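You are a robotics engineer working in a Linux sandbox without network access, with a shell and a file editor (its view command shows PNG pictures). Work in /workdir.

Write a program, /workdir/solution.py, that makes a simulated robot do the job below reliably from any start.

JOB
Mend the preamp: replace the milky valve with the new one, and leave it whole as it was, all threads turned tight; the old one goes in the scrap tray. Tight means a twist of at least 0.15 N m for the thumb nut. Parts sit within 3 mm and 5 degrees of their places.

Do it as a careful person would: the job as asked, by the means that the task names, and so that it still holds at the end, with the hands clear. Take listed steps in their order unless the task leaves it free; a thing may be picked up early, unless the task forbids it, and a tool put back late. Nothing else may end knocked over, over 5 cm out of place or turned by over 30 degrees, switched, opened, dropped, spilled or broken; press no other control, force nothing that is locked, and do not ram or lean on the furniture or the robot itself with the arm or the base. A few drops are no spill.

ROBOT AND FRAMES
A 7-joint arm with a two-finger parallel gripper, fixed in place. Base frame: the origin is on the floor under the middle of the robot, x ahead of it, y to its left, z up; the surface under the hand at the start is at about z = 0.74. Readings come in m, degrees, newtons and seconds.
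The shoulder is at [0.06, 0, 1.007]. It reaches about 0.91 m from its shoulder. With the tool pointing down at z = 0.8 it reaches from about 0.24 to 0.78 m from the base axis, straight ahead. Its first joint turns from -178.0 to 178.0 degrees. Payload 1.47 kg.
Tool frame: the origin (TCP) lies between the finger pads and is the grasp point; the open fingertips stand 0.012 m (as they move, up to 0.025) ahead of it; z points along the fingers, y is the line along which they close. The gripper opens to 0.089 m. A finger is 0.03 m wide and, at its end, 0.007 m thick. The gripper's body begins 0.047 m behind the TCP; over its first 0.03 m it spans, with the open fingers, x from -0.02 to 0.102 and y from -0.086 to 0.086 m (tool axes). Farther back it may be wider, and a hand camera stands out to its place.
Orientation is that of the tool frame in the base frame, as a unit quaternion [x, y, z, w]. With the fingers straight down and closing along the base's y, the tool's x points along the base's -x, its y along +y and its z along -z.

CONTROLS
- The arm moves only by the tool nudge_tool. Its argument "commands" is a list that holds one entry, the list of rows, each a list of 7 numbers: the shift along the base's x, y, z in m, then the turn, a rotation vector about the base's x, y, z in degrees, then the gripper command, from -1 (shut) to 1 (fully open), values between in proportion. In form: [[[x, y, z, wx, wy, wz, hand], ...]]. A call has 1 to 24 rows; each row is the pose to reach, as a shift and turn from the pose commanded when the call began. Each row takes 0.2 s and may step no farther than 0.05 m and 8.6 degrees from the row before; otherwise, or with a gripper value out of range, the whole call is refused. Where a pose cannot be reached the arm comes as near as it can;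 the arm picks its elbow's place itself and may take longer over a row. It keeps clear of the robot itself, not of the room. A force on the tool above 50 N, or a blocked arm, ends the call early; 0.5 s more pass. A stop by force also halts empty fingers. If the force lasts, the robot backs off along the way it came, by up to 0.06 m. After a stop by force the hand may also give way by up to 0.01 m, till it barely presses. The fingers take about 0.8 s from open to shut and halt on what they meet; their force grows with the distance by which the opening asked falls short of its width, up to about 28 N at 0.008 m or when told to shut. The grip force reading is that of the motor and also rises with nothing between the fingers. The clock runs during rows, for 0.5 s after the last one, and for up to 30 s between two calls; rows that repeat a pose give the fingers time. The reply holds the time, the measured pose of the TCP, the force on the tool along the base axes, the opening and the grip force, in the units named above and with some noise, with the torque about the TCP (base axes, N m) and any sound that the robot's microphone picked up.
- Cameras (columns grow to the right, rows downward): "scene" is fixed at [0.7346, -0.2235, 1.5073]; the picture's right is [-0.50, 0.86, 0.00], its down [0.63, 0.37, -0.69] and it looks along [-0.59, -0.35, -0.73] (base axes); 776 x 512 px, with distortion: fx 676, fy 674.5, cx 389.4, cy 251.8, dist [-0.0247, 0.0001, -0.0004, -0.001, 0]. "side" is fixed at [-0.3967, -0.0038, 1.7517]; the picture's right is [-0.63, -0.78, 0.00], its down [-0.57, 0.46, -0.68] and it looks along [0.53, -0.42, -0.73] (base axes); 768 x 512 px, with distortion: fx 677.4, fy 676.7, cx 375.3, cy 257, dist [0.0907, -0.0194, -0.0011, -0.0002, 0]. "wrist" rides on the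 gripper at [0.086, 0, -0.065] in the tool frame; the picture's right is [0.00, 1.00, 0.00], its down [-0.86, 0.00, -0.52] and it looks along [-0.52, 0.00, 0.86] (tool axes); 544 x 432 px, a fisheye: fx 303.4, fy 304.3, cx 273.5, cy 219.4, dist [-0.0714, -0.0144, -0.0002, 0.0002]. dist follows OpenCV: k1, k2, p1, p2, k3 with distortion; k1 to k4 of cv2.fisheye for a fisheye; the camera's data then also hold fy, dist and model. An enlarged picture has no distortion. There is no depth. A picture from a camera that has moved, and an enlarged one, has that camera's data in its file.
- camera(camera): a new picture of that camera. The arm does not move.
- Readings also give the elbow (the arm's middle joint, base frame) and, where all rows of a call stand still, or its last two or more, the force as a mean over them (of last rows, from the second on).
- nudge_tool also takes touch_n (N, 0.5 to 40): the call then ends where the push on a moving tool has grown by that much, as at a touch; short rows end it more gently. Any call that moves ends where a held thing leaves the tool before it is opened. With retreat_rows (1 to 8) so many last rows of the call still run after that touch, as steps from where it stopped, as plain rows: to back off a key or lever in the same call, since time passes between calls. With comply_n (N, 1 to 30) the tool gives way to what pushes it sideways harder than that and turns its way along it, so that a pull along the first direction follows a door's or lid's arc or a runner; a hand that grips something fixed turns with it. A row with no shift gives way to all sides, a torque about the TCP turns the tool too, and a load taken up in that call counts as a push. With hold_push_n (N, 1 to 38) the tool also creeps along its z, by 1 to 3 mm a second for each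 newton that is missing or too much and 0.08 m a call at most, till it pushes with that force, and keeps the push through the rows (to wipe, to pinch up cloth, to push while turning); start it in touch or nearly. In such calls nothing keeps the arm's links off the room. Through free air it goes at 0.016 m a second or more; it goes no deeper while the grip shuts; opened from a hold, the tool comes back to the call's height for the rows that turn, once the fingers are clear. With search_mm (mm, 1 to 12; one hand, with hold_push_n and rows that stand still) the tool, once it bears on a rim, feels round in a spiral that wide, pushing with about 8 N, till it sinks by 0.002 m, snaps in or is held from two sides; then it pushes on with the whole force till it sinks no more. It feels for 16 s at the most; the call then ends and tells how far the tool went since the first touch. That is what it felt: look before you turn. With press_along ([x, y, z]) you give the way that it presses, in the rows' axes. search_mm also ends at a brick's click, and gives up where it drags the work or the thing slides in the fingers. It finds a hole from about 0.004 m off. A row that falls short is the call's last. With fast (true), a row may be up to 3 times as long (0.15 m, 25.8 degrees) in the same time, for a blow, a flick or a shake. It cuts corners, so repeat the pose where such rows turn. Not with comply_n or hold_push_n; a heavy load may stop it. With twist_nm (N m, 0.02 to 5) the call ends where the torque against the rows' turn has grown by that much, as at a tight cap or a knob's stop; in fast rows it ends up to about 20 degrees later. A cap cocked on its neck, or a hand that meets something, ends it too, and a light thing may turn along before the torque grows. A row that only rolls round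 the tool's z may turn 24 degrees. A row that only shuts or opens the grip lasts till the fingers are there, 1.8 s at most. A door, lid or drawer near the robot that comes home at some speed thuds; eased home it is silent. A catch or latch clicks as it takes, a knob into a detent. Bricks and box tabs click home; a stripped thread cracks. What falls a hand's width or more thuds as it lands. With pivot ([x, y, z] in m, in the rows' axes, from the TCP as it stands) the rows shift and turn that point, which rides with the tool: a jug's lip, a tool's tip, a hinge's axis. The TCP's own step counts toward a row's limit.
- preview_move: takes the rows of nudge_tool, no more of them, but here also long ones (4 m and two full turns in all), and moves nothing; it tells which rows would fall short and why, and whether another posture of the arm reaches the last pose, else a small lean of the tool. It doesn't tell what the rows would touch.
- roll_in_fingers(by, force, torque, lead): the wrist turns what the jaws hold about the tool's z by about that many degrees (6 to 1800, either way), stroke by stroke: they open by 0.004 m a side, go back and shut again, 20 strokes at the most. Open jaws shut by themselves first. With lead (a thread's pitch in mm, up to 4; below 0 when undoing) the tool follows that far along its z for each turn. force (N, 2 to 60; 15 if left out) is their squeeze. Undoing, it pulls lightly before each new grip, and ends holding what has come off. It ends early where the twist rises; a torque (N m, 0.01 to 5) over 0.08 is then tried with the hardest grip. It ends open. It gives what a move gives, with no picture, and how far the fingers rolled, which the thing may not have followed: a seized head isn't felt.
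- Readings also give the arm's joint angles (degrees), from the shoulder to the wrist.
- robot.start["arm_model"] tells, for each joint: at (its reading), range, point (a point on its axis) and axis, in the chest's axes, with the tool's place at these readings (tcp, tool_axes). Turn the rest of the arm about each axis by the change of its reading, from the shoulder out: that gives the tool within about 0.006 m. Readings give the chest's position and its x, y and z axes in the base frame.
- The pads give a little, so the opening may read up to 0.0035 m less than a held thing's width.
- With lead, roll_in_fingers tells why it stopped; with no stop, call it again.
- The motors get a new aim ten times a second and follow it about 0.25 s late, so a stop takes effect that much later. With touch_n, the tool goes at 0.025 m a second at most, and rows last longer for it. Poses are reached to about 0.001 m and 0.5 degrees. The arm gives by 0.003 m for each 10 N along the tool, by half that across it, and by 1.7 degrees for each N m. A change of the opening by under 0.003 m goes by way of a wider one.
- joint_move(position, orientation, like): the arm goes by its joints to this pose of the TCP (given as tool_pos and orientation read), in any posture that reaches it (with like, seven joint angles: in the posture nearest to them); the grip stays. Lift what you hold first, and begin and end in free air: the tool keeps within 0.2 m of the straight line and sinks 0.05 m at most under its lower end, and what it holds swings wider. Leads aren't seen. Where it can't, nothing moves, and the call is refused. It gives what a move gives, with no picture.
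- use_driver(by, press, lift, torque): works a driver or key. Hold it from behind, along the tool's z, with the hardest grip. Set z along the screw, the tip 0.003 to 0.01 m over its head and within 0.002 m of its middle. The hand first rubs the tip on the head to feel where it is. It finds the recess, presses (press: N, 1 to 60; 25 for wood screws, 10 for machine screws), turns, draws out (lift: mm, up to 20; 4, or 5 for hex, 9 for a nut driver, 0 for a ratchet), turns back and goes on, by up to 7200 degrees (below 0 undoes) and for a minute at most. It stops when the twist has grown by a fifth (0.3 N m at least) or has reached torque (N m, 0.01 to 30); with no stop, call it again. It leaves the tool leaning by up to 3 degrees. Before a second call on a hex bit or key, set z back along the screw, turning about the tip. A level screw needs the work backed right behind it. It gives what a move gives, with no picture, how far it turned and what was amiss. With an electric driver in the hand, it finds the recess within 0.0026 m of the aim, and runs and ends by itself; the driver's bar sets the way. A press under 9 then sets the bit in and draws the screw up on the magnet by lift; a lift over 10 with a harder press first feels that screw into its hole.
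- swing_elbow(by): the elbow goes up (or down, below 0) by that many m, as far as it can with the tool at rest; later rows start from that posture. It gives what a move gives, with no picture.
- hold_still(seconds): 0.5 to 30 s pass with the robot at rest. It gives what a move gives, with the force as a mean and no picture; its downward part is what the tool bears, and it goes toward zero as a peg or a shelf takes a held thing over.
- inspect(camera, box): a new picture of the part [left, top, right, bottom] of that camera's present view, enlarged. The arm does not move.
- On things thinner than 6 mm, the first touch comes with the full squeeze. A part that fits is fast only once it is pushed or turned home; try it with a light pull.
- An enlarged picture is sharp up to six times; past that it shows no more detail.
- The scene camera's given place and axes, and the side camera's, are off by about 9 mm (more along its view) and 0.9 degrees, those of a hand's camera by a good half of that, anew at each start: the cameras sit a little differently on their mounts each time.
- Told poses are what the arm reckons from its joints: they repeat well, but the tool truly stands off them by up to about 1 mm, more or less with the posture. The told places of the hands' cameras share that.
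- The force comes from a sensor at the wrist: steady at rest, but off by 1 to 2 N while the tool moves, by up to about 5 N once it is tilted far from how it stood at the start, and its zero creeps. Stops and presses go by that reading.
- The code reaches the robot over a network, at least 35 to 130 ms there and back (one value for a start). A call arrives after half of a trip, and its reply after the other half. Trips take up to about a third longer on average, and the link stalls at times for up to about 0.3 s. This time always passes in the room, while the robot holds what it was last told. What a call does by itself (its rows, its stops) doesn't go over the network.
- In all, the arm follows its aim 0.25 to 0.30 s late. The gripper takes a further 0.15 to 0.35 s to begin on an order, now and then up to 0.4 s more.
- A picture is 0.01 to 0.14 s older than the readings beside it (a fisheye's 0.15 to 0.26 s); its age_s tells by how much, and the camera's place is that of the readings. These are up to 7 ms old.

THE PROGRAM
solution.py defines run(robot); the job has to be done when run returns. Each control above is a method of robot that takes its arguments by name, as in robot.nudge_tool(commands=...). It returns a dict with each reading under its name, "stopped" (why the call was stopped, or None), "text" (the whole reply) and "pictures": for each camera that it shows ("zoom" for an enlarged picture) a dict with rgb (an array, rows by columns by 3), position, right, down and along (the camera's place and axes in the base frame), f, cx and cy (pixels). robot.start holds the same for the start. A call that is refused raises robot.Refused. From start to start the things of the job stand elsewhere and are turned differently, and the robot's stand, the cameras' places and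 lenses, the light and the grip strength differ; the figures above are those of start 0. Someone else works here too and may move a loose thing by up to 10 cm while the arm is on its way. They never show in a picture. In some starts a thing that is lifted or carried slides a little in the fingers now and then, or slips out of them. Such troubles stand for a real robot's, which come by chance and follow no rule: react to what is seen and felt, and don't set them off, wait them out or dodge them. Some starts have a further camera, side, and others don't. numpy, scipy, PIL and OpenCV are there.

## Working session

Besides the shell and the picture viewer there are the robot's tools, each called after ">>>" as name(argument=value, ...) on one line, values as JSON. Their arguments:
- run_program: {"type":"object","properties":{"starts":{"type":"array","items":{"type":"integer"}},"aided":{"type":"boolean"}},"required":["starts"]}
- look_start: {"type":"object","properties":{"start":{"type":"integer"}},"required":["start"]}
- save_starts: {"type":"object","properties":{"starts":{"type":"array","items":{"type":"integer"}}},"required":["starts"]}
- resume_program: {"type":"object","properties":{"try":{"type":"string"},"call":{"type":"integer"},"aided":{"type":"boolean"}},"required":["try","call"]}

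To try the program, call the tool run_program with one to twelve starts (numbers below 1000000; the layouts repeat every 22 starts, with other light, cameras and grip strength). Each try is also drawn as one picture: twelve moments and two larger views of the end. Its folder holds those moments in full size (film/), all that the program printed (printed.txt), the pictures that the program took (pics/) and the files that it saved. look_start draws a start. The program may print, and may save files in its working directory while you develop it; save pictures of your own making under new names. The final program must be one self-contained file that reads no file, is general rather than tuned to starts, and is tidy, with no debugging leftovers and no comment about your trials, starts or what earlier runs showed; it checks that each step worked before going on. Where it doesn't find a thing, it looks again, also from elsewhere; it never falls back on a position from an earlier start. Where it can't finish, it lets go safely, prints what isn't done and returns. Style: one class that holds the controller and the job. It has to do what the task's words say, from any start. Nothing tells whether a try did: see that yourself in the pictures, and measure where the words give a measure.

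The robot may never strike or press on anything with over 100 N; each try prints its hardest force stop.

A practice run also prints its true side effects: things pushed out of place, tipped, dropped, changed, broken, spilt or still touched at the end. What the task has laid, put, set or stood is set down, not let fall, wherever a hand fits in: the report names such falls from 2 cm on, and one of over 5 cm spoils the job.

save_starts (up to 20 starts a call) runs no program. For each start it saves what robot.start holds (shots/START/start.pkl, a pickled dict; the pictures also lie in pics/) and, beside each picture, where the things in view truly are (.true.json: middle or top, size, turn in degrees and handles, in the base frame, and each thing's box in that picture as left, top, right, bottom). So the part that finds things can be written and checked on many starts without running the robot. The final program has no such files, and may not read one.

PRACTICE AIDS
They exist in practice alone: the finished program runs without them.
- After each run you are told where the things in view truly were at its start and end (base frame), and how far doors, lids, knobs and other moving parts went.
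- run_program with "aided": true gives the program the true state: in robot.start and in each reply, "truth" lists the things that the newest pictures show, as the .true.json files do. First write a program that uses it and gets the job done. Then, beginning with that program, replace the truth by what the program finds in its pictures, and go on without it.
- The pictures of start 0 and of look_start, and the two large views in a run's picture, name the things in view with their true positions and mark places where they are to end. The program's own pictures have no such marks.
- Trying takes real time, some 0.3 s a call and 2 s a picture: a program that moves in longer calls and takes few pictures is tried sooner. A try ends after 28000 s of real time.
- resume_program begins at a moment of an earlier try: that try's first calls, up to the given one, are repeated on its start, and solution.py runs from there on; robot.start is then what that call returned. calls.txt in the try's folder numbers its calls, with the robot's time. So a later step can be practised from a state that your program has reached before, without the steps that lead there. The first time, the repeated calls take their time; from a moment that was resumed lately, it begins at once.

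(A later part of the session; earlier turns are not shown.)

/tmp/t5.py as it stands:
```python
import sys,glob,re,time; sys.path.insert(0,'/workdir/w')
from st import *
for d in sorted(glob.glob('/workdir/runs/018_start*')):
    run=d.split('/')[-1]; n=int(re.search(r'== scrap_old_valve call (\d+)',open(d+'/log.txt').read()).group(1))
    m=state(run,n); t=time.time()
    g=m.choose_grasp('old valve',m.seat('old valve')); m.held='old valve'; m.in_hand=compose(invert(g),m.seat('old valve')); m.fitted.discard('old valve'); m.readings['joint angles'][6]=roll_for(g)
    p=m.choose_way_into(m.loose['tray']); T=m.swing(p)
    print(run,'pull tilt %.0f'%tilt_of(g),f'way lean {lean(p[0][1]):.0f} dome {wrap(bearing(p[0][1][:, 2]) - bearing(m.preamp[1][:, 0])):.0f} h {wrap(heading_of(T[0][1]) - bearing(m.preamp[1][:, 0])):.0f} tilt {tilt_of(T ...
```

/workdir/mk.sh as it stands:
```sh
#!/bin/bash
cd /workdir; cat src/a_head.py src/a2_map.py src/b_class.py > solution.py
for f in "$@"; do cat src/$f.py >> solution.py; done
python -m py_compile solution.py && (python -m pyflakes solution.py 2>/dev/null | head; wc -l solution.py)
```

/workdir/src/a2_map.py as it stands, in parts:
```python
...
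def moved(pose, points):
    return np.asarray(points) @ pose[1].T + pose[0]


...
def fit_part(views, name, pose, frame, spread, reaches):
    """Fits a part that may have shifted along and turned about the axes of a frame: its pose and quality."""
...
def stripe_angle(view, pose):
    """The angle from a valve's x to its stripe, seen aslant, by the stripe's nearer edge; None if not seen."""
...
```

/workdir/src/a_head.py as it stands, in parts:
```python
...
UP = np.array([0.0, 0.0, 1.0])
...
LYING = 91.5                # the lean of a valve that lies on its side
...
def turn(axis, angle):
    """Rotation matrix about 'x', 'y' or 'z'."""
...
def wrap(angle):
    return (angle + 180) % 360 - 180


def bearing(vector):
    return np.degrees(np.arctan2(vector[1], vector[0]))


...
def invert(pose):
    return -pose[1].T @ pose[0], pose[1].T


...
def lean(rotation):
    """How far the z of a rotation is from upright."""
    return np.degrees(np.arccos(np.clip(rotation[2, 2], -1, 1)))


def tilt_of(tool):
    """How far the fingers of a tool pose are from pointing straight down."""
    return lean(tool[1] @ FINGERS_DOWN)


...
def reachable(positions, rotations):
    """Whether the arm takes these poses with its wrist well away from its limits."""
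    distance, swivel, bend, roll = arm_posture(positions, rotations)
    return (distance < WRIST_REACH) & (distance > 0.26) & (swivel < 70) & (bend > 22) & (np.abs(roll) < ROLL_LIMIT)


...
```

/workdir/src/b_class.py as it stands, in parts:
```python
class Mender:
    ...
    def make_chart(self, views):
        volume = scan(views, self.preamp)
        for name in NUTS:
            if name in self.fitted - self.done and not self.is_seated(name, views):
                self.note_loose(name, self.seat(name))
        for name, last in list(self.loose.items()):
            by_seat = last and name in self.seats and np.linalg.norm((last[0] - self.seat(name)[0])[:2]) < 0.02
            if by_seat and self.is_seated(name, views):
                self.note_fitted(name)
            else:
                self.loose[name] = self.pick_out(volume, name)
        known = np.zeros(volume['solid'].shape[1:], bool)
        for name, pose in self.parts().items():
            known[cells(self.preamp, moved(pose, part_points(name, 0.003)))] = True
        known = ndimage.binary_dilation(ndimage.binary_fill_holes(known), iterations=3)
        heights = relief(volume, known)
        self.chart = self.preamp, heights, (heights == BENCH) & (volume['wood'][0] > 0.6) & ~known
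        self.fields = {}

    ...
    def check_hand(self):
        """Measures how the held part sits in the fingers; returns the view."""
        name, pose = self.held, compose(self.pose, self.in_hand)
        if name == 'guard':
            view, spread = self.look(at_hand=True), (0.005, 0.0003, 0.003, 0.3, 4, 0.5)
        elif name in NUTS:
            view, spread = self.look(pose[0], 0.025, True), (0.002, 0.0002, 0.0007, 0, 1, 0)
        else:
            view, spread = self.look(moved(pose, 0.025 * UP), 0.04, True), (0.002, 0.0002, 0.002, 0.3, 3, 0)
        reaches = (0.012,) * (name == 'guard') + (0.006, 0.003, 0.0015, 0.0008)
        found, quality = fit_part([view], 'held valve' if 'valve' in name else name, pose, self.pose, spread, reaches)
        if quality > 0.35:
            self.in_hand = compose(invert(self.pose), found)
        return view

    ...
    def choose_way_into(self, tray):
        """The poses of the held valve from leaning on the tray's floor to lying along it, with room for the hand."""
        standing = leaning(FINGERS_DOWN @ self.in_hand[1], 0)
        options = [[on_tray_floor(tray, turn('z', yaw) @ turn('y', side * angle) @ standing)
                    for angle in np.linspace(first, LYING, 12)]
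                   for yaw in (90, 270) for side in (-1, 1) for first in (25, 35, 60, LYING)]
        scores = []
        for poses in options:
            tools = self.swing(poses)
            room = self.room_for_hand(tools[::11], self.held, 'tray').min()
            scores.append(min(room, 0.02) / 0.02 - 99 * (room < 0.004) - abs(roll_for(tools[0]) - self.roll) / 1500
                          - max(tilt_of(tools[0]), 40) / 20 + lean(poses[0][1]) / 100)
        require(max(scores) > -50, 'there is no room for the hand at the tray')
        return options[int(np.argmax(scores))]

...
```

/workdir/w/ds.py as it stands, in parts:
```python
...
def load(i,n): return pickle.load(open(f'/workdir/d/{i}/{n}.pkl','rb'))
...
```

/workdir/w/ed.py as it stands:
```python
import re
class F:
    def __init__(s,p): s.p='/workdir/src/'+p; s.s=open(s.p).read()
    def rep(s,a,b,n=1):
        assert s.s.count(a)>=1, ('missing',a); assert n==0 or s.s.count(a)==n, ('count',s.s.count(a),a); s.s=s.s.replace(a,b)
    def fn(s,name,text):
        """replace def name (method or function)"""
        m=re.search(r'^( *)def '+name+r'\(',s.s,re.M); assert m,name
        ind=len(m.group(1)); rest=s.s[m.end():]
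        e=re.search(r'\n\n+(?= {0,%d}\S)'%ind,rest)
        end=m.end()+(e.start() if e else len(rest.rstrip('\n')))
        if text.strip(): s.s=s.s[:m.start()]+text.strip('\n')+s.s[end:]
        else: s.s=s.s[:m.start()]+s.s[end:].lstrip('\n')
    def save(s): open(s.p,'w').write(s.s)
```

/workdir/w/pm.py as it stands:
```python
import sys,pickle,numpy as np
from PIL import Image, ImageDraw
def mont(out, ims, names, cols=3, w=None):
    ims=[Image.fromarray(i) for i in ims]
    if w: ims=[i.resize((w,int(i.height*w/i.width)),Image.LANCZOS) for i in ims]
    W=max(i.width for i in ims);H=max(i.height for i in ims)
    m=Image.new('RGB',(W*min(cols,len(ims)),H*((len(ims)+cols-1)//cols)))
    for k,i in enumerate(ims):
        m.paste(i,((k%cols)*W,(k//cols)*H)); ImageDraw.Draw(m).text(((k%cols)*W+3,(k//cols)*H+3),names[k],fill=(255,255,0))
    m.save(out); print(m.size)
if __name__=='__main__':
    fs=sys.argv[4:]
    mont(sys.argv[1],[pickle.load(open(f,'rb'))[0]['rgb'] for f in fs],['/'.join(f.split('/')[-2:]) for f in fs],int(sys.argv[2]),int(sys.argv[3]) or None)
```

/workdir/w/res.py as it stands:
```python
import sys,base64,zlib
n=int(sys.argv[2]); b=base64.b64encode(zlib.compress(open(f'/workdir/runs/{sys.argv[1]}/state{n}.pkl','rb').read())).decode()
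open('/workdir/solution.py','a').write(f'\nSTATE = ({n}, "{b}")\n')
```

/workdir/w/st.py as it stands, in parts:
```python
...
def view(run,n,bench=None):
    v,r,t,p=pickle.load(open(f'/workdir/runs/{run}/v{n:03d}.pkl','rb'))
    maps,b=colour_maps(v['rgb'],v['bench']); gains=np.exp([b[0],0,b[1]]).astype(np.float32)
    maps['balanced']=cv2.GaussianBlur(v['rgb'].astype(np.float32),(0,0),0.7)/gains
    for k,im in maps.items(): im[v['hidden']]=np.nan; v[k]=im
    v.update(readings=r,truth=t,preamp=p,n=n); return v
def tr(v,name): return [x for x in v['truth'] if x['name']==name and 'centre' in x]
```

View /tmp/a.png

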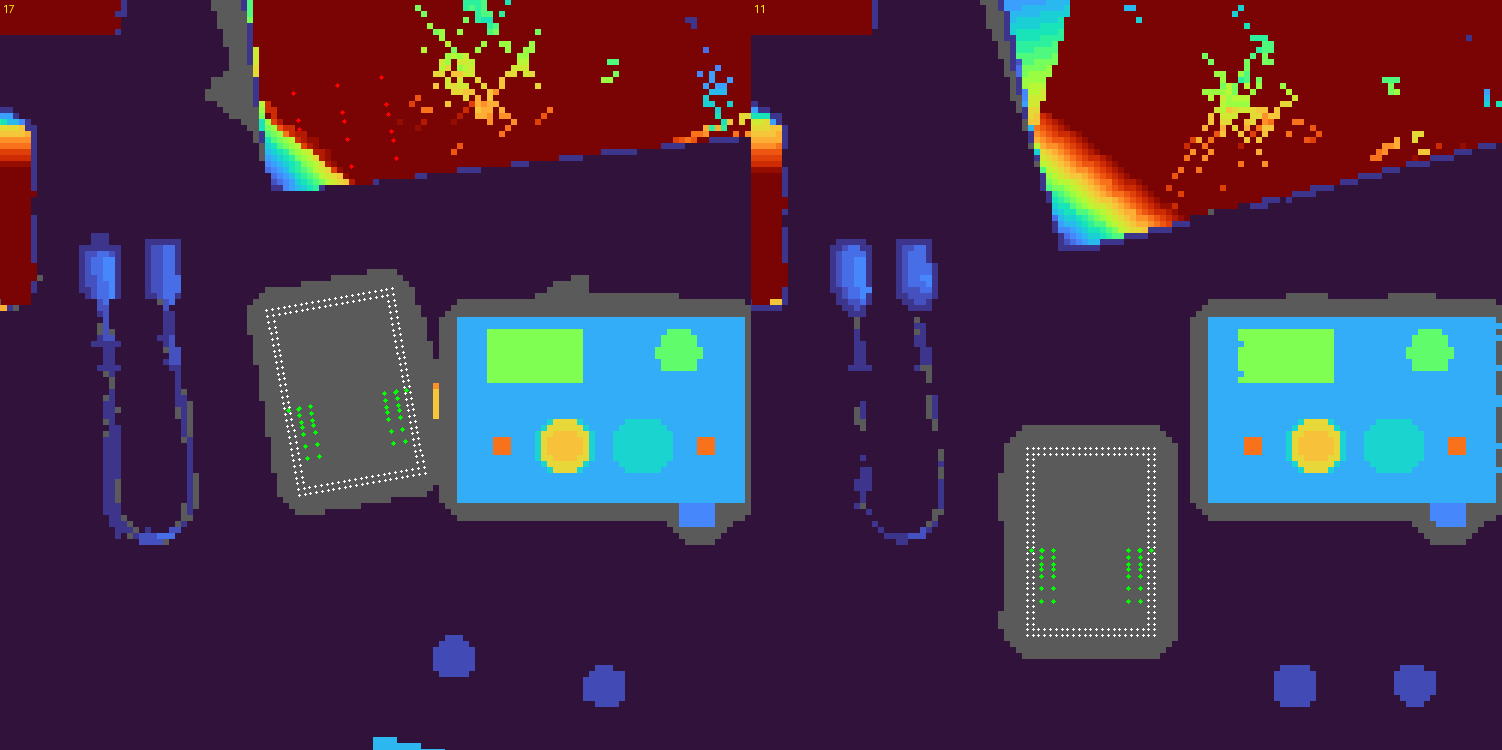

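```bash
cd /workdir/w; cat > /tmp/e4.py <<'E'
import sys; sys.path.insert(0,'/workdir/w')
from ed import F
b=F('b_class.py')
b.rep("known = ndimage.binary_dilation(ndimage.binary_fill_holes(known), iterations=3)","known = ndimage.binary_erosion(ndimage.binary_dilation(ndimage.binary_fill_holes(known), iterations=6), iterations=3)")
b.rep("for first in (25, 35, 60, LYING)]","for first in (15, 25, 35, 50, LYING)]")
b.rep("""                          - max(tilt_of(tools[0]), 40) / 20 + lean(poses[0][1]) / 100)""","""                          - max(tilt_of(tools[0]), 30) / 20 + min(lean(poses[0][1]), 35) / 15)""")
b.save()
a=F('a_head.py'); a.rep("(bend > 22)","(bend > 14)"); a.save()
E
python /tmp/e4.py; sed -i "s/    m=state(run,n); t=time.time()/    m=state(run,n); t=time.time(); m.chart[1][cells(m.preamp,moved(m.preamp,box_points((-.12,-.03,0),(-.09,.08,0),.002)))]=BENCH/" /tmp/t5.py; python /tmp/t5.py; cd ..; ./mk.sh z_dev; python w/res.py 018_start18 163
```

```text
018_start1 pull tilt 20 way lean 50 dome -120 h 60 tilt 30 room [0.033  0.0233] [  0.56  40.79  45.27 -83.55] 0.7959 0.7759 0.9s
018_start10 pull tilt 20 way lean 50 dome -90 h 90 tilt 30 room [0.036  0.0253] [   0.54   41.29   24.93 -111.37] 0.7959 0.7759 0.8s
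018_start11 pull tilt 10 way lean 25 dome 90 h -90 tilt 15 room [0.0442 0.0268] [ 0.57  5.63 71.69 18.67] 0.8107 0.7747 0.8s
018_start17 pull tilt 10 way lean 25 dome -80 h 100 tilt 15 room [0.032 0.016] [  0.49  11.3   30.17 148.52] 0.8107 0.7747 0.8s
018_start18 pull tilt 10 way lean 25 dome 100 h -80 tilt 15 room [0.0514 0.0305] [ 0.58  2.5  74.11  8.34] 0.8107 0.7747 0.8s
018_start2 pull tilt 20 way lean 35 dome 100 h -80 tilt 15 room [0.0487 0.0344] [ 0.61  5.66 78.28 20.07] 0.8062 0.7747 0.9s
018_start21 pull tilt 10 way lean 25 dome 100 h -80 tilt 15 room [0.0253 0.0322] [ 0.6   4.12 76.39 14.16] 0.8107 0.7747 0.8s
018_start4 pull tilt 20 way lean 50 dome -90 h 90 tilt 30 room [0.033  0.0226] [   0.52   42.23   21.67 -113.52] 0.7959 0.7759 0.8s
018_start6 pull tilt 10 way lean 35 dome -90 h 90 tilt 25 room [0.02   0.0215] [   0.56   24.91   29.08 -131.26] 0.8062 0.7757 0.9s
018_start9 pull tilt 10 way lean 35 dome -110 h 70 tilt 25 room [0.0495 0.0179] [   0.54   29.24   29.16 -122.24] 0.8062 0.7757 0.8s
1694 solution.py
```

```bash
cd /workdir; cat >> solution.py <<'E'
LIMIT = 360
E
```

```text
(no output)
```

>>> resume_program(try="018_start18", call=163, aided=true)

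```text
start 18: the program ran to its end; ended at 428 s after 96 calls; force stops 0; side effects: none; picture: runs/019_start18/film.png
truly, at the start (base frame, m): valve guard middle [0.496, -0.432, 0.859], turned -135.0 degrees; thumb nut middle [0.544, -0.384, 0.892], turned -135.0 degrees; thumb nut middle [0.447, -0.48, 0.892], turned -135.0 degrees; valve middle [0.514, -0.414, 0.828], turned -135.0 degrees; new valve middle [0.464, -0.583, 0.782], turned -31.0 degrees; milky valve middle [0.477, -0.451, 0.828], turned -135.0 degrees; scrap tray top [0.605, -0.26, 0.744], turned -126.0 degrees; scrap tray middle [0.605, -0.26, 0.754], turned -126.0 degrees
truly, at the end (base frame, m): valve guard middle [0.254, -0.305, 0.764], turned -150.0 degrees; thumb nut middle [0.41, -0.291, 0.748], turned -68.0 degrees; thumb nut middle [0.326, -0.375, 0.748], turned -71.0 degrees; valve middle [0.514, -0.414, 0.828], turned -135.0 degrees; new valve middle [0.477, -0.45, 0.828], turned -132.0 degrees; milky valve middle [0.608, -0.264, 0.759], turned 62.0 degrees; scrap tray top [0.605, -0.26, 0.744], turned -126.0 degrees; valve preamp middle [0.513, -0.449, 0.817], turned -135.0 degrees; preamp gain knob middle [0.42, -0.447, 0.764], turned to -140.0 degrees (shut -140.0, open 140.0); pop shield middle [0.286, -0.682, 0.869], turned -85.0 degrees; valve holder middle [0.372, -0.527, 0.751], turned -165.0 degrees
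truly, parts that move: red power switch turns from -14 (shut) to 14 (open) degrees: -14 at the start, -14 to -14 on the way, -14 at the end; desktop synth cutoff knob turns from -140 (shut) to 140 (open) degrees: 75 at the start, 75 to 75 on the way, 75 at the end; preamp gain knob turns from -140 (shut) to 140 (open) degrees: -140 at the start, -140 to -140 on the way, -140 at the end; desktop synth volume knob turns from -140 (shut) to 140 (open) degrees: -60 at the start, -60 to -60 on the way, -60 at the end
Not done: refit the guard; refit and tighten the left nut; refit and tighten the right nut.
clock 428.4 real 193 looks 41
```

```bash
cd /workdir; cut -c1-220 runs/019_start18/log.txt
```

```text
 292.3  == scrap_old_valve call 163
 295.9  fit tray v22 q1.00 moved (-2.0,-6.3,0.8)
 295.9  located tray at (-198.1,-45.0,754.8) lean 0.0 err (-0.9,0.0,0.8) tilt 0 yaw 0
 295.9  grasp old valve h 178 lean 10 room 18 arm [ 0.55 11.72 58.6  99.25]
 301.9  fit_preamp v23 q1.00 stray 1.2
 308.6  ! 175 {} z 0.863 F [0.2, 0.0, -0.7] heard: pop
 312.7  draw_up True 15.9 [-6.71, -0.6, -0.51, -0.65]
 312.7  way lean 25 dome 99 h -81 tilt 15 room [0.052  0.0377] [ 0.58  2.75 75.02  8.42]
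 320.9  fit tray v24 q0.96 moved (1.8,-0.9,-0.4)
 320.9  located tray at (-198.8,-43.1,754.3) lean 0.0 err (1.0,-0.9,0.3) tilt 0 yaw -0
 323.0  fit held valve v25 q0.84 moved (1.3,-1.4,1.5)
 323.0  in hand old valve change (1.4,0.3,-1.9) at (-195.1,-65.7,823.5) lean 24.5 err (1.4,-0.4,1.5) tilt 25 yaw 0
 325.6  ! 187 {'touch_n': 3} z 0.8077 F [0.3, -0.1, -0.9] stopped in row 11: the force on the tool changed by as much as was asked; the commanded pose now lies on the row's line, as far along as the tool got
 328.3  lower gap -1.7 push -0.9
 332.9  let go at [ 0.6192 -0.2702  0.7792] F [-0.7, 0.0, 6.0] grip 7.6 0.0284
 342.1  fit tray v26 q0.73 moved (-1.0,0.7,0.1)
 342.1  located tray at (-198.5,-44.3,754.5) lean 0.0 err (-0.0,-0.2,0.5) tilt 0 yaw 0
 342.1  fit old valve v27 q0.85 moved (3.6,-3.9,-0.1)
 342.1  fit old valve v27 q0.51 moved (13.0,-0.6,-0.0)
 342.1  located old valve at (-198.3,-37.7,760.8) lean 91.5 err (1.4,-1.0,1.8) tilt 92 yaw -99
 342.1  == fit_new_valve call 197
 349.7  fit new valve v29 q0.67 moved (-1.6,4.0,0.5)
 349.7  located new valve at (130.3,84.0,783.0) lean 0.0 err (-0.6,-0.6,1.0) tilt 0 yaw -14
 349.7  stripe v29 turn 12 at (130.3,84.0,783.0) lean 0.0 err (-0.6,-0.6,1.0) tilt 0 yaw -2
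 349.7  grasp new valve h -144 lean 10 room 20 arm [ 0.6   8.75 54.57 50.19]
 356.8  fit new valve v30 q0.75 moved (0.3,0.9,-0.1)
 356.8  located new valve at (129.5,83.6,782.9) lean 0.0 err (-0.2,0.3,0.9) tilt 0 yaw -2
 357.9  fit new valve v31 q0.67 moved (0.6,-0.2,0.1)
 357.9  located new valve at (129.2,84.2,783.0) lean 0.0 err (0.3,0.1,1.0) tilt 0 yaw -2
 363.1  place new valve (240.0,-160.0,740.0) h -150 room 74 arm [ 0.4  11.48 28.9  43.29]
 369.6  fit held valve v32 q0.92 moved (-0.9,-0.7,1.4)
 369.6  in hand new valve change (1.1,0.7,-1.3) at (239.9,-159.8,819.6) lean 1.0 err (0.5,0.1,1.6) tilt 0 yaw -2
 372.2  ! 218 {'touch_n': 3} z 0.8094 F [-0.1, 0.2, 0.3] stopped in row 7: the force on the tool changed by as much as was asked; the commanded pose now lies on the row's line, as far along as the tool got
 374.2  ! 219 {'touch_n': 3} z 0.8094 F [-0.2, 0.3, 0.6] stopped in row 3: the force on the tool changed by as much as was asked; the commanded pose now lies on the row's line, as far along as the tool got
 375.4  lower gap 1.7 push 0.6
 375.4  let go at [ 0.2137 -0.4891  0.8094] F [-0.2, 0.3, 0.6] grip 28.6 0.0288
 391.1  fit new valve v34 q0.92 moved (0.4,0.8,0.2)
 391.1  located new valve at (239.4,-160.3,782.7) lean 0.0 err (-0.5,-0.2,0.7) tilt 0 yaw -3
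 391.1  stripe v34 turn 2 at (239.4,-160.3,782.7) lean 0.0 err (-0.5,-0.2,0.7) tilt 0 yaw -1
 391.1  grasp new valve h -120 lean 0 room 45 arm [ 0.44  0.   41.12  2.2 ]
 395.4  fit new valve v35 q0.94 moved (0.9,-0.2,0.6)
 395.4  located new valve at (238.9,-159.5,783.3) lean 0.0 err (0.4,-0.3,1.3) tilt 0 yaw -1
 396.5  fit new valve v36 q0.92 moved (-0.6,-0.5,0.5)
 396.5  located new valve at (239.6,-159.6,783.8) lean 0.0 err (-0.2,-0.9,1.8) tilt 0 yaw -1
 402.2  fit held valve v37 q0.83 moved (-1.0,0.9,-0.9)
 402.2  in hand new valve change (-1.1,0.7,0.9) at (239.1,-159.6,802.6) lean 0.7 err (0.2,0.5,0.6) tilt 0 yaw -1
 402.2  stripe_angle v37 -2.6 at (239.1,-159.6,802.6) lean 0.7 err (0.2,0.5,0.6) tilt 0 yaw -3
 408.9  fit_preamp v38 q1.00 stray 1.2
 408.9  fit socket v39 q1.00 moved (-0.1,0.8,0.0)
 408.9  fit held valve v40 q0.87 moved (-0.8,0.4,0.0)
 408.9  in hand new valve change (0.7,0.5,-0.0) at (25.9,0.2,887.7) lean 0.7 err (0.9,0.5,0.7) tilt 1 yaw -3
 411.8  ! 249 {'touch_n': 10} z 0.8566 F [0.2, 0.1, 0.0] heard: snap | stopped in row 16: the force on the tool changed by as much as was asked; the commanded pose now lies on the row's line, as far along as the tool got
 415.6  lower gap 0.4 push 0.0
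 415.6  let go at [ 0.4777 -0.4503  0.8566] F [0.2, 0.1, 0.0] grip 27.8 0.0288
 425.5  stripe_error v41 2.523673904037657 at (26.0,0.0,828.5) lean 0.0 err (0.7,-0.4,0.5) tilt 0 yaw -3
 425.5  == stand_clear call 257
```

```bash
cd /workdir/w; cat > /tmp/t2.py <<'E'
import sys,glob,re; sys.path.insert(0,'/workdir/w')
from st import *
for run in sorted(glob.glob('/workdir/runs/01[89]_start*')):
  run=run.split('/')[-1]; k=0
  for f in sorted(glob.glob(f'/workdir/runs/{run}/f*_heldvalve.pkl')):
    name,vs,pose,a,p,q=pickle.load(open(f,'rb')); v=view(run,vs[0]); t=tr(v,'new valve')
    if not t or np.linalg.norm(moved(p,.0425*UP)-t[0]['centre'])>.01 or lean(p[1])>5: continue
    t=t[0]; o=f'{run} {vs[0]}'
    for sy,rx in ((.0002,.3),(.001,.3),(.002,.3),(.002,1)):
        p,q=fit_part([v],name,pose,a[0],(0.002, sy, 0.002, rx, 3, 0),a[2])
        ang=stripe_angle(v,p)
        o+=f' | q{q:.2f} y{moved(invert(a[0]),p[0])[1]*1e3:4.1f} '+('None' if ang is None else '%5.1f'%wrap(bearing((p[1]@turn('z',ang))[:,0])+90-t['yaw']))
    print(o); k+=1
    if k>3: break
E
python /tmp/t2.py
```

```text
018_start1 37 | q0.67 y-0.4  -9.1 | q1.00 y-0.8  -9.1 | q1.00 y-0.8  -9.1 | q1.00 y-0.8  -9.1
018_start1 46 | q0.84 y 0.5  -0.5 | q0.81 y 0.5   0.1 | q0.82 y 0.5   0.1 | q0.82 y 0.5   0.1
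018_start1 51 | q0.86 y-0.1   0.5 | q0.83 y-0.2  -0.4 | q0.83 y-0.2  -0.4 | q0.83 y-0.2  -0.5
018_start1 56 | q0.92 y-0.4   0.6 | q0.94 y-0.3   0.3 | q0.94 y-0.3   0.2 | q0.94 y-0.3   0.1
018_start10 34 | q0.98 y 0.6  62.7 | q0.95 y 0.5  62.9 | q0.95 y 0.5  62.9 | q0.95 y 0.5  62.9
018_start10 41 | q0.72 y-0.0   0.4 | q0.72 y-0.0   0.4 | q0.72 y-0.0   0.4 | q0.72 y-0.0   0.5
018_start11 32 | q0.97 y 0.3 -63.5 | q0.97 y 0.2 -63.4 | q0.97 y 0.2 -63.4 | q0.97 y 0.2 -63.4
018_start2 35 | q0.91 y-0.2   0.4 | q0.91 y-0.2  -0.1 | q0.91 y-0.2  -0.1 | q0.94 y-0.2  -0.2
018_start2 40 | q0.81 y 0.1   1.1 | q0.81 y 0.1   1.4 | q0.81 y 0.1   1.4 | q0.80 y 0.2   1.4
018_start2 45 | q0.89 y 0.1   0.7 | q0.90 y 0.1   1.0 | q0.92 y 0.1   1.0 | q0.90 y 0.1   0.9
018_start2 50 | q0.90 y 0.1   1.5 | q0.89 y 0.0   1.5 | q0.90 y 0.0   1.5 | q0.90 y 0.1   1.3
018_start21 34 | q0.88 y 0.1   1.5 | q0.85 y 0.1   1.6 | q0.85 y 0.1   1.6 | q0.88 y-0.0   1.6
018_start4 34 | q0.70 y-0.2   0.4 | q0.73 y-0.2   0.3 | q0.75 y-0.2   0.3 | q0.73 y-0.2   0.3
018_start9 34 | q0.83 y 0.9  -0.3 | q0.86 y 0.8   0.6 | q0.83 y 0.8   0.4 | q0.86 y 0.9   0.4
018_start9 39 | q0.80 y 0.6   0.1 | q0.83 y 0.7   1.9 | q0.83 y 0.7   1.9 | q0.83 y 0.6   2.1
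019_start18 32 | q0.92 y 0.7 None | q0.95 y 0.7 None | q0.95 y 0.7 None | q0.95 y 0.8 None
019_start18 37 | q0.83 y 0.7  -3.4 | q0.94 y 0.9   0.4 | q0.97 y 1.0   1.0 | q0.97 y 1.0   0.6
019_start18 40 | q0.87 y 1.2   0.3 | q0.93 y 1.2   1.2 | q0.92 y 1.2   1.0 | q0.93 y 1.2   1.1
```

```bash
cd /workdir/w; python - <<'E'
from ed import F
b=F('b_class.py')
b.rep("(0.002, 0.0002, 0.002, 0.3, 3, 0)","(0.002, 0.001, 0.002, 0.3, 3, 0)")
b.save()
E
cd ..; ./mk.sh z_dev
```

```text
1694 solution.py
```

>>> run_program(starts=[2,3,5,6,7,8,11,12,13,17], aided=true)

```text
start 2: the program ran to its end; ended at 626 s after 363 calls; force stops 0; side effects: none; picture: runs/020_start2/film.png
truly, at the start (base frame, m): valve guard middle [0.566, -0.291, 0.859], turned -135.0 degrees; thumb nut middle [0.614, -0.243, 0.892], turned -135.0 degrees; thumb nut middle [0.518, -0.339, 0.892], turned -135.0 degrees; valve middle [0.585, -0.272, 0.828], turned -135.0 degrees; new valve middle [0.384, -0.203, 0.782], turned 132.0 degrees; milky valve middle [0.548, -0.309, 0.828], turned -135.0 degrees; scrap tray top [0.672, -0.127, 0.744], turned -125.0 degrees; scrap tray middle [0.672, -0.127, 0.754], turned -125.0 degrees
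truly, at the end (base frame, m): valve guard middle [0.566, -0.291, 0.859], turned -135.0 degrees; thumb nut middle [0.614, -0.242, 0.892], turned -64.0 degrees; thumb nut middle [0.517, -0.338, 0.892], turned 42.0 degrees; valve middle [0.584, -0.272, 0.828], turned -135.0 degrees; new valve middle [0.547, -0.309, 0.828], turned -134.0 degrees; milky valve middle [0.665, -0.123, 0.759], turned 64.0 degrees; scrap tray top [0.672, -0.127, 0.744], turned -125.0 degrees; pop shield middle [0.357, -0.541, 0.869], turned -85.0 degrees; valve preamp middle [0.583, -0.307, 0.817], turned -135.0 degrees; preamp gain knob middle [0.49, -0.305, 0.764], turned to -140.0 degrees (shut -140.0, open 140.0); valve holder middle [0.411, -0.411, 0.751], turned -145.0 degrees
truly, parts that move: red power switch turns from -14 (shut) to 14 (open) degrees: -14 at the start, -14 to -14 on the way, -14 at the end; preamp gain knob turns from -140 (shut) to 140 (open) degrees: -140 at the start, -140 to -140 on the way, -140 at the end; desktop synth cutoff knob turns from -140 (shut) to 140 (open) degrees: 75 at the start, 75 to 75 on the way, 75 at the end
The preamp is mended.
clock 625.7 real 984 looks 49

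start 3: the program ran to its end; ended at 651 s after 365 calls; force stops 0; side effects: none; picture: runs/020_start3/film.png
truly, at the start (base frame, m): valve guard middle [0.566, -0.291, 0.859], turned -135.0 degrees; thumb nut middle [0.614, -0.243, 0.892], turned -135.0 degrees; thumb nut middle [0.518, -0.339, 0.892], turned -135.0 degrees; valve middle [0.585, -0.272, 0.828], turned -135.0 degrees; new valve middle [0.435, -0.285, 0.782], turned 124.0 degrees; milky valve middle [0.548, -0.309, 0.828], turned -135.0 degrees; scrap tray top [0.725, -0.18, 0.744], turned -137.0 degrees
truly, at the end (base frame, m): valve guard middle [0.566, -0.29, 0.859], turned -135.0 degrees; thumb nut middle [0.614, -0.242, 0.892], turned -106.0 degrees; thumb nut middle [0.518, -0.338, 0.892], turned 51.0 degrees; valve middle [0.584, -0.272, 0.828], turned -135.0 degrees; new valve middle [0.548, -0.309, 0.828], turned -136.0 degrees; milky valve middle [0.724, -0.177, 0.759], turned 35.0 degrees; scrap tray top [0.727, -0.182, 0.744], turned -137.0 degrees; pop shield middle [0.357, -0.541, 0.869], turned -85.0 degrees; valve preamp middle [0.583, -0.307, 0.817], turned -135.0 degrees; preamp gain knob middle [0.49, -0.305, 0.764], turned to -140.0 degrees (shut -140.0, open 140.0); valve holder middle [0.509, -0.486, 0.751], turned -161.0 degrees
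truly, parts that move: red power switch turns from -14 (shut) to 14 (open) degrees: -14 at the start, -14 to -14 on the way, -14 at the end; preamp gain knob turns from -140 (shut) to 140 (open) degrees: -140 at the start, -140 to -140 on the way, -140 at the end; desktop synth cutoff knob turns from -140 (shut) to 140 (open) degrees: 75 at the start, 75 to 75 on the way, 75 at the end
Setback: the arm fell short.
The preamp is mended.
clock 651.1 real 968 looks 49

start 5: the program ran to its end; ended at 649 s after 374 calls; force stops 0; side effects: none; picture: runs/020_start5/film.png
truly, at the start (base frame, m): valve guard middle [0.245, -0.556, 0.859], turned -180.0 degrees; thumb nut middle [0.313, -0.556, 0.892], turned -180.0 degrees; thumb nut middle [0.177, -0.556, 0.892], turned -180.0 degrees; valve middle [0.271, -0.556, 0.828], turned -180.0 degrees; new valve middle [0.149, -0.383, 0.782], turned -61.0 degrees; milky valve middle [0.219, -0.556, 0.828], turned -180.0 degrees; scrap tray top [0.433, -0.566, 0.744], turned 168.0 degrees; preamp gain knob middle [0.181, -0.513, 0.764], turned to -140.0 degrees (shut -140.0, open 140.0); valve preamp middle [0.245, -0.58, 0.817], turned -180.0 degrees; pop shield middle [-0.08, -0.585, 0.869], turned -130.0 degrees; valve holder middle [0.027, -0.538, 0.751], turned 161.0 degrees
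truly, at the end (base frame, m): valve guard middle [0.244, -0.556, 0.859], turned 180.0 degrees; thumb nut middle [0.313, -0.555, 0.892], turned -106.0 degrees; thumb nut middle [0.177, -0.556, 0.892], turned 41.0 degrees; valve middle [0.271, -0.556, 0.828], turned -180.0 degrees; new valve middle [0.219, -0.556, 0.828], turned 179.0 degrees; milky valve middle [0.43, -0.566, 0.759], turned -21.0 degrees; scrap tray top [0.433, -0.567, 0.744], turned 168.0 degrees; pop shield middle [-0.08, -0.585, 0.869], turned -130.0 degrees; valve preamp middle [0.245, -0.58, 0.817], turned -180.0 degrees; preamp gain knob middle [0.181, -0.513, 0.764], turned to -140.0 degrees (shut -140.0, open 140.0); valve holder middle [0.027, -0.538, 0.751], turned 161.0 degrees; leaflet middle [0.251, -0.826, 0.873], turned 165.0 degrees
truly, parts that move: preamp gain knob turns from -140 (shut) to 140 (open) degrees: -140 at the start, -140 to -140 on the way, -140 at the end; red power switch turns from -14 (shut) to 14 (open) degrees: -14 at the start, -14 to -14 on the way, -14 at the end; desktop synth cutoff knob turns from -140 (shut) to 140 (open) degrees: 75 at the start, 75 to 75 on the way, 75 at the end
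The preamp is mended.
clock 648.5 real 978 looks 50

start 6: the program ran to its end; ended at 717 s after 427 calls; force stops 0; side effects: none; picture: runs/020_start6/film.png
truly, at the start (base frame, m): valve guard middle [0.602, -0.326, 0.859], turned -135.0 degrees; thumb nut middle [0.65, -0.278, 0.892], turned -135.0 degrees; thumb nut middle [0.554, -0.374, 0.892], turned -135.0 degrees; valve middle [0.62, -0.308, 0.828], turned -135.0 degrees; new valve middle [0.298, -0.354, 0.755], turned -104.0 degrees; milky valve middle [0.583, -0.344, 0.828], turned -135.0 degrees; scrap tray top [0.739, -0.216, 0.744], turned -137.0 degrees; pop shield middle [0.392, -0.576, 0.869], turned -85.0 degrees; stand stem middle [0.308, -0.534, 0.78], turned -135.0 degrees
truly, at the end (base frame, m): valve guard middle [0.602, -0.326, 0.859], turned -135.0 degrees; thumb nut middle [0.65, -0.278, 0.892], turned -114.0 degrees; thumb nut middle [0.553, -0.373, 0.892], turned 95.0 degrees; valve middle [0.62, -0.307, 0.828], turned -135.0 degrees; new valve middle [0.583, -0.344, 0.828], turned -137.0 degrees; milky valve middle [0.736, -0.217, 0.759], turned 35.0 degrees; scrap tray top [0.74, -0.216, 0.744], turned -137.0 degrees; pop shield middle [0.392, -0.576, 0.869], turned -85.0 degrees; preamp gain knob middle [0.526, -0.34, 0.764], turned to -140.0 degrees (shut -140.0, open 140.0); valve preamp middle [0.618, -0.343, 0.817], turned -135.0 degrees; valve holder middle [0.395, -0.371, 0.751], turned -100.0 degrees
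truly, parts that move: preamp gain knob turns from -140 (shut) to 140 (open) degrees: -140 at the start, -140 to -140 on the way, -140 at the end; red power switch turns from -14 (shut) to 14 (open) degrees: -14 at the start, -14 to -14 on the way, -14 at the end; desktop synth cutoff knob turns from -140 (shut) to 140 (open) degrees: 75 at the start, 75 to 75 on the way, 75 at the end
Setback: the arm fell short.
The preamp is mended.
clock 717.0 real 1029 looks 60

start 7: the program ran to its end; ended at 641 s after 367 calls; force stops 0; side effects: none; picture: runs/020_start7/film.png
truly, at the start (base frame, m): valve guard middle [0.637, -0.291, 0.859], turned -135.0 degrees; thumb nut middle [0.685, -0.243, 0.892], turned -135.0 degrees; thumb nut middle [0.589, -0.339, 0.892], turned -135.0 degrees; valve middle [0.655, -0.272, 0.828], turned -135.0 degrees; new valve middle [0.503, -0.407, 0.782], turned -35.0 degrees; milky valve middle [0.619, -0.309, 0.828], turned -135.0 degrees; scrap tray top [0.729, -0.137, 0.744], turned -144.0 degrees
truly, at the end (base frame, m): valve guard middle [0.636, -0.291, 0.859], turned -135.0 degrees; thumb nut middle [0.685, -0.242, 0.892], turned -62.0 degrees; thumb nut middle [0.588, -0.339, 0.892], turned 124.0 degrees; valve middle [0.655, -0.272, 0.828], turned -135.0 degrees; new valve middle [0.618, -0.309, 0.828], turned -135.0 degrees; milky valve middle [0.728, -0.134, 0.76], turned -125.0 degrees; scrap tray top [0.729, -0.138, 0.744], turned -144.0 degrees; pop shield middle [0.428, -0.541, 0.869], turned -85.0 degrees; preamp gain knob middle [0.561, -0.306, 0.764], turned to -140.0 degrees (shut -140.0, open 140.0); valve preamp middle [0.654, -0.307, 0.817], turned -135.0 degrees;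 valve holder middle [0.464, -0.298, 0.751], turned -136.0 degrees
truly, parts that move: preamp gain knob turns from -140 (shut) to 140 (open) degrees: -140 at the start, -140 to -140 on the way, -140 at the end; red power switch turns from -14 (shut) to 14 (open) degrees: -14 at the start, -14 to -14 on the way, -14 at the end; desktop synth cutoff knob turns from -140 (shut) to 140 (open) degrees: 75 at the start, 75 to 75 on the way, 75 at the end
The preamp is mended.
clock 640.6 real 970 looks 50

start 8: the program ran to its end; ended at 666 s after 384 calls; force stops 0; side effects: none; picture: runs/020_start8/film.png
truly, at the start (base frame, m): valve guard middle [0.556, 0.095, 0.859], turned -90.0 degrees; thumb nut middle [0.556, 0.163, 0.892], turned -90.0 degrees; thumb nut middle [0.556, 0.027, 0.892], turned -90.0 degrees; valve middle [0.556, 0.121, 0.828], turned -90.0 degrees; new valve middle [0.507, -0.129, 0.782], turned -11.0 degrees; milky valve middle [0.556, 0.069, 0.828], turned -90.0 degrees; scrap tray top [0.615, 0.29, 0.744], turned -74.0 degrees; scrap tray middle [0.615, 0.29, 0.754], turned -74.0 degrees; yellow synth lead middle [0.565, 0.401, 0.743]; valve preamp middle [0.58, 0.095, 0.817], turned -90.0 degrees; red power switch middle [0.691, 0.522, 0.856], turned to -14.0 degrees (shut -14.0, open 14.0); preamp gain knob middle [0.513, 0.031, 0.764], turned to -140.0 degrees (shut -140.0, open 140.0); valve holder middle [0.418, 0.033, 0.751], turned -90.0 degrees; yellow synth plug middle [0.683, 0.389, 0.747], turned -86.0 degrees; yellow synth plug middle [0.68, 0.431, 0.747], turned -86.0 degrees
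truly, at the end (base frame, m): valve guard middle [0.556, 0.095, 0.859], turned -90.0 degrees; thumb nut middle [0.556, 0.163, 0.892], turned -10.0 degrees; thumb nut middle [0.556, 0.027, 0.892], turned 71.0 degrees; valve middle [0.556, 0.121, 0.828], turned -90.0 degrees; new valve middle [0.556, 0.069, 0.828], turned -88.0 degrees; milky valve middle [0.622, 0.293, 0.759], turned -82.0 degrees; scrap tray top [0.614, 0.289, 0.744], turned -74.0 degrees; pop shield middle [0.585, -0.23, 0.869], turned -40.0 degrees; valve preamp middle [0.58, 0.095, 0.817], turned -90.0 degrees; preamp gain knob middle [0.513, 0.031, 0.764], turned to -140.0 degrees (shut -140.0, open 140.0); valve holder middle [0.418, 0.033, 0.751], turned -90.0 degrees
truly, parts that move: red power switch turns from -14 (shut) to 14 (open) degrees: -14 at the start, -14 to -14 on the way, -14 at the end; preamp gain knob turns from -140 (shut) to 140 (open) degrees: -140 at the start, -140 to -140 on the way, -140 at the end; desktop synth cutoff knob turns from -140 (shut) to 140 (open) degrees: 75 at the start, 75 to 75 on the way, 75 at the end; desktop synth volume knob turns from -140 (shut) to 140 (open) degrees: -60 at the start, -60 to -60 on the way, -60 at the end
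Setback: the arm fell short.
The preamp is mended.
clock 666.1 real 1024 looks 58

start 11: the program ran to its end; ended at 751 s after 440 calls; force stops 0; side effects: none; picture: runs/020_start11/film.png
truly, at the start (base frame, m): valve guard middle [0.531, -0.397, 0.859], turned -135.0 degrees; thumb nut middle [0.579, -0.349, 0.892], turned -135.0 degrees; thumb nut middle [0.483, -0.445, 0.892], turned -135.0 degrees; valve middle [0.549, -0.378, 0.828], turned -135.0 degrees; new valve middle [0.365, -0.575, 0.782], turned -67.0 degrees; milky valve middle [0.513, -0.415, 0.828], turned -135.0 degrees; scrap tray top [0.609, -0.229, 0.744], turned -130.0 degrees; pop shield middle [0.322, -0.647, 0.869], turned -85.0 degrees; stand stem middle [0.237, -0.605, 0.78], turned -135.0 degrees; valve holder middle [0.346, -0.415, 0.751], turned -146.0 degrees
truly, at the end (base frame, m): valve guard middle [0.531, -0.396, 0.859], turned -135.0 degrees; thumb nut middle [0.579, -0.348, 0.892], turned 75.0 degrees; thumb nut middle [0.483, -0.444, 0.892], turned 60.0 degrees; valve middle [0.549, -0.378, 0.828], turned -135.0 degrees; new valve middle [0.512, -0.415, 0.828], turned -135.0 degrees; milky valve middle [0.612, -0.232, 0.759], turned 59.0 degrees; scrap tray top [0.609, -0.229, 0.744], turned -130.0 degrees; pop shield middle [0.322, -0.647, 0.869], turned -85.0 degrees; preamp gain knob middle [0.455, -0.411, 0.764], turned to -140.0 degrees (shut -140.0, open 140.0); valve preamp middle [0.548, -0.413, 0.817], turned -135.0 degrees; valve holder middle [0.346, -0.415, 0.751], turned -146.0 degrees
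truly, parts that move: preamp gain knob turns from -140 (shut) to 140 (open) degrees: -140 at the start, -140 to -140 on the way, -140 at the end; red power switch turns from -14 (shut) to 14 (open) degrees: -14 at the start, -14 to -14 on the way, -14 at the end; desktop synth cutoff knob turns from -140 (shut) to 140 (open) degrees: 75 at the start, 75 to 75 on the way, 75 at the end; desktop synth volume knob turns from -140 (shut) to 140 (open) degrees: -60 at the start, -60 to -60 on the way, -60 at the end
Setback: the left nut slipped out of the fingers.
Setback: the guard slipped out of the fingers.
The preamp is mended.
clock 750.5 real 1106 looks 75

start 12: the program ran to its end; ended at 654 s after 368 calls; force stops 0; side effects: none; picture: runs/020_start12/film.png
truly, at the start (base frame, m): valve guard middle [0.245, -0.506, 0.859], turned -180.0 degrees; thumb nut middle [0.313, -0.506, 0.892], turned -180.0 degrees; thumb nut middle [0.177, -0.506, 0.892], turned -180.0 degrees; valve middle [0.271, -0.506, 0.828], turned -180.0 degrees; new valve middle [0.225, -0.341, 0.782], turned 19.0 degrees; milky valve middle [0.219, -0.506, 0.828], turned -180.0 degrees; scrap tray top [0.435, -0.549, 0.744], turned -175.0 degrees; pop shield middle [-0.08, -0.535, 0.869], turned -130.0 degrees; valve holder middle [0.029, -0.465, 0.751], turned 150.0 degrees; preamp gain knob middle [0.181, -0.463, 0.764], turned to -140.0 degrees (shut -140.0, open 140.0); stand stem middle [-0.11, -0.445, 0.78], turned 180.0 degrees; shield holder middle [-0.08, -0.535, 0.752], turned -130.0 degrees; valve preamp middle [0.245, -0.53, 0.817], turned -180.0 degrees
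truly, at the end (base frame, m): valve guard middle [0.244, -0.505, 0.859], turned -180.0 degrees; thumb nut middle [0.313, -0.506, 0.892], turned -105.0 degrees; thumb nut middle [0.177, -0.506, 0.892], turned 29.0 degrees; valve middle [0.271, -0.506, 0.828], turned -180.0 degrees; new valve middle [0.219, -0.506, 0.828], turned 179.0 degrees; milky valve middle [0.434, -0.547, 0.76], turned -86.0 degrees; scrap tray top [0.435, -0.549, 0.744], turned -175.0 degrees; pop shield middle [-0.08, -0.535, 0.869], turned -130.0 degrees; valve preamp middle [0.245, -0.53, 0.817], turned -180.0 degrees; preamp gain knob middle [0.181, -0.463, 0.764], turned to -140.0 degrees (shut -140.0, open 140.0); valve holder middle [0.029, -0.465, 0.751], turned 150.0 degrees
truly, parts that move: preamp gain knob turns from -140 (shut) to 140 (open) degrees: -140 at the start, -140 to -140 on the way, -140 at the end; red power switch turns from -14 (shut) to 14 (open) degrees: -14 at the start, -14 to -14 on the way, -14 at the end; desktop synth cutoff knob turns from -140 (shut) to 140 (open) degrees: 75 at the start, 75 to 75 on the way, 75 at the end
The preamp is mended.
clock 653.6 real 972 looks 49

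start 13: the program ran to its end; ended at 681 s after 398 calls; force stops 0; side effects: none; picture: runs/020_start13/film.png
truly, at the start (base frame, m): valve guard middle [0.195, -0.556, 0.859], turned -180.0 degrees; thumb nut middle [0.263, -0.556, 0.892], turned -180.0 degrees; thumb nut middle [0.127, -0.556, 0.892], turned -180.0 degrees; valve middle [0.221, -0.556, 0.828], turned -180.0 degrees; new valve middle [0.069, -0.395, 0.782], turned -92.0 degrees; milky valve middle [0.169, -0.556, 0.828], turned -180.0 degrees; scrap tray top [0.396, -0.514, 0.744], turned 0.0 degrees; pop shield middle [-0.13, -0.585, 0.869], turned -130.0 degrees; stand stem middle [-0.16, -0.495, 0.78], turned 180.0 degrees; valve holder middle [0.021, -0.576, 0.751], turned -175.0 degrees; shield holder middle [-0.13, -0.585, 0.752], turned -130.0 degrees; preamp gain knob middle [0.131, -0.513, 0.764], turned to -140.0 degrees (shut -140.0, open 140.0); stand base middle [-0.278, -0.54, 0.758], turned -180.0 degrees; valve preamp middle [0.195, -0.58, 0.817], turned -180.0 degrees
truly, at the end (base frame, m): valve guard middle [0.195, -0.555, 0.859], turned -180.0 degrees; thumb nut middle [0.263, -0.555, 0.892], turned 36.0 degrees; thumb nut middle [0.127, -0.555, 0.892], turned 19.0 degrees; valve middle [0.221, -0.555, 0.828], turned -180.0 degrees; new valve middle [0.169, -0.555, 0.828], turned 180.0 degrees; milky valve middle [0.393, -0.516, 0.759], turned 9.0 degrees; scrap tray top [0.396, -0.513, 0.744], turned 0.0 degrees; pop shield middle [-0.13, -0.585, 0.869], turned -130.0 degrees; valve preamp middle [0.195, -0.579, 0.817], turned -180.0 degrees; preamp gain knob middle [0.131, -0.513, 0.764], turned to -140.0 degrees (shut -140.0,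 open 140.0); leaflet middle [0.182, -0.801, 0.873], turned -167.0 degrees; valve holder middle [0.021, -0.576, 0.751], turned -175.0 degrees
truly, parts that move: preamp gain knob turns from -140 (shut) to 140 (open) degrees: -140 at the start, -140 to -140 on the way, -140 at the end; red power switch turns from -14 (shut) to 14 (open) degrees: -14 at the start, -14 to -14 on the way, -14 at the end; desktop synth cutoff knob turns from -140 (shut) to 140 (open) degrees: 75 at the start, 75 to 75 on the way, 75 at the end; desktop synth volume knob turns from -140 (shut) to 140 (open) degrees: -60 at the start, -60 to -60 on the way, -60 at the end
Setback: the guard is not where it was thought to be.
The preamp is mended.
clock 681.2 real 1065 looks 61

start 17: the program ran to its end; ended at 688 s after 389 calls; force stops 0; side effects: none; picture: runs/020_start17/film.png
truly, at the start (base frame, m): valve guard middle [0.248, -0.609, 0.859], turned -135.0 degrees; thumb nut middle [0.296, -0.561, 0.892], turned -135.0 degrees; thumb nut middle [0.2, -0.657, 0.892], turned -135.0 degrees; valve middle [0.267, -0.59, 0.828], turned -135.0 degrees; new valve middle [0.045, -0.647, 0.782], turned 118.0 degrees; milky valve middle [0.23, -0.627, 0.828], turned -135.0 degrees; scrap tray top [0.391, -0.516, 0.744], turned -124.0 degrees
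truly, at the end (base frame, m): valve guard middle [0.249, -0.608, 0.859], turned -135.0 degrees; thumb nut middle [0.296, -0.561, 0.892], turned 44.0 degrees; thumb nut middle [0.2, -0.657, 0.892], turned -154.0 degrees; valve middle [0.267, -0.591, 0.828], turned -135.0 degrees; new valve middle [0.23, -0.627, 0.828], turned -134.0 degrees; milky valve middle [0.384, -0.515, 0.759], turned 47.0 degrees; scrap tray top [0.393, -0.518, 0.744], turned -124.0 degrees; preamp gain knob middle [0.173, -0.624, 0.764], turned to -140.0 degrees (shut -140.0, open 140.0); valve preamp middle [0.265, -0.626, 0.817], turned -135.0 degrees; pop shield middle [0.039, -0.859, 0.869], turned -85.0 degrees
truly, parts that move: preamp gain knob turns from -140 (shut) to 140 (open) degrees: -140 at the start, -140 to -140 on the way, -140 at the end; red power switch turns from -14 (shut) to 14 (open) degrees: -14 at the start, -14 to -14 on the way, -14 at the end; desktop synth cutoff knob turns from -140 (shut) to 140 (open) degrees: 75 at the start, 75 to 75 on the way, 75 at the end; desktop synth volume knob turns from -140 (shut) to 140 (open) degrees: -60 at the start, -60 to -60 on the way, -60 at the end
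Setback: the right nut slipped out of the fingers.
The preamp is mended.
clock 687.8 real 1040 looks 59
```

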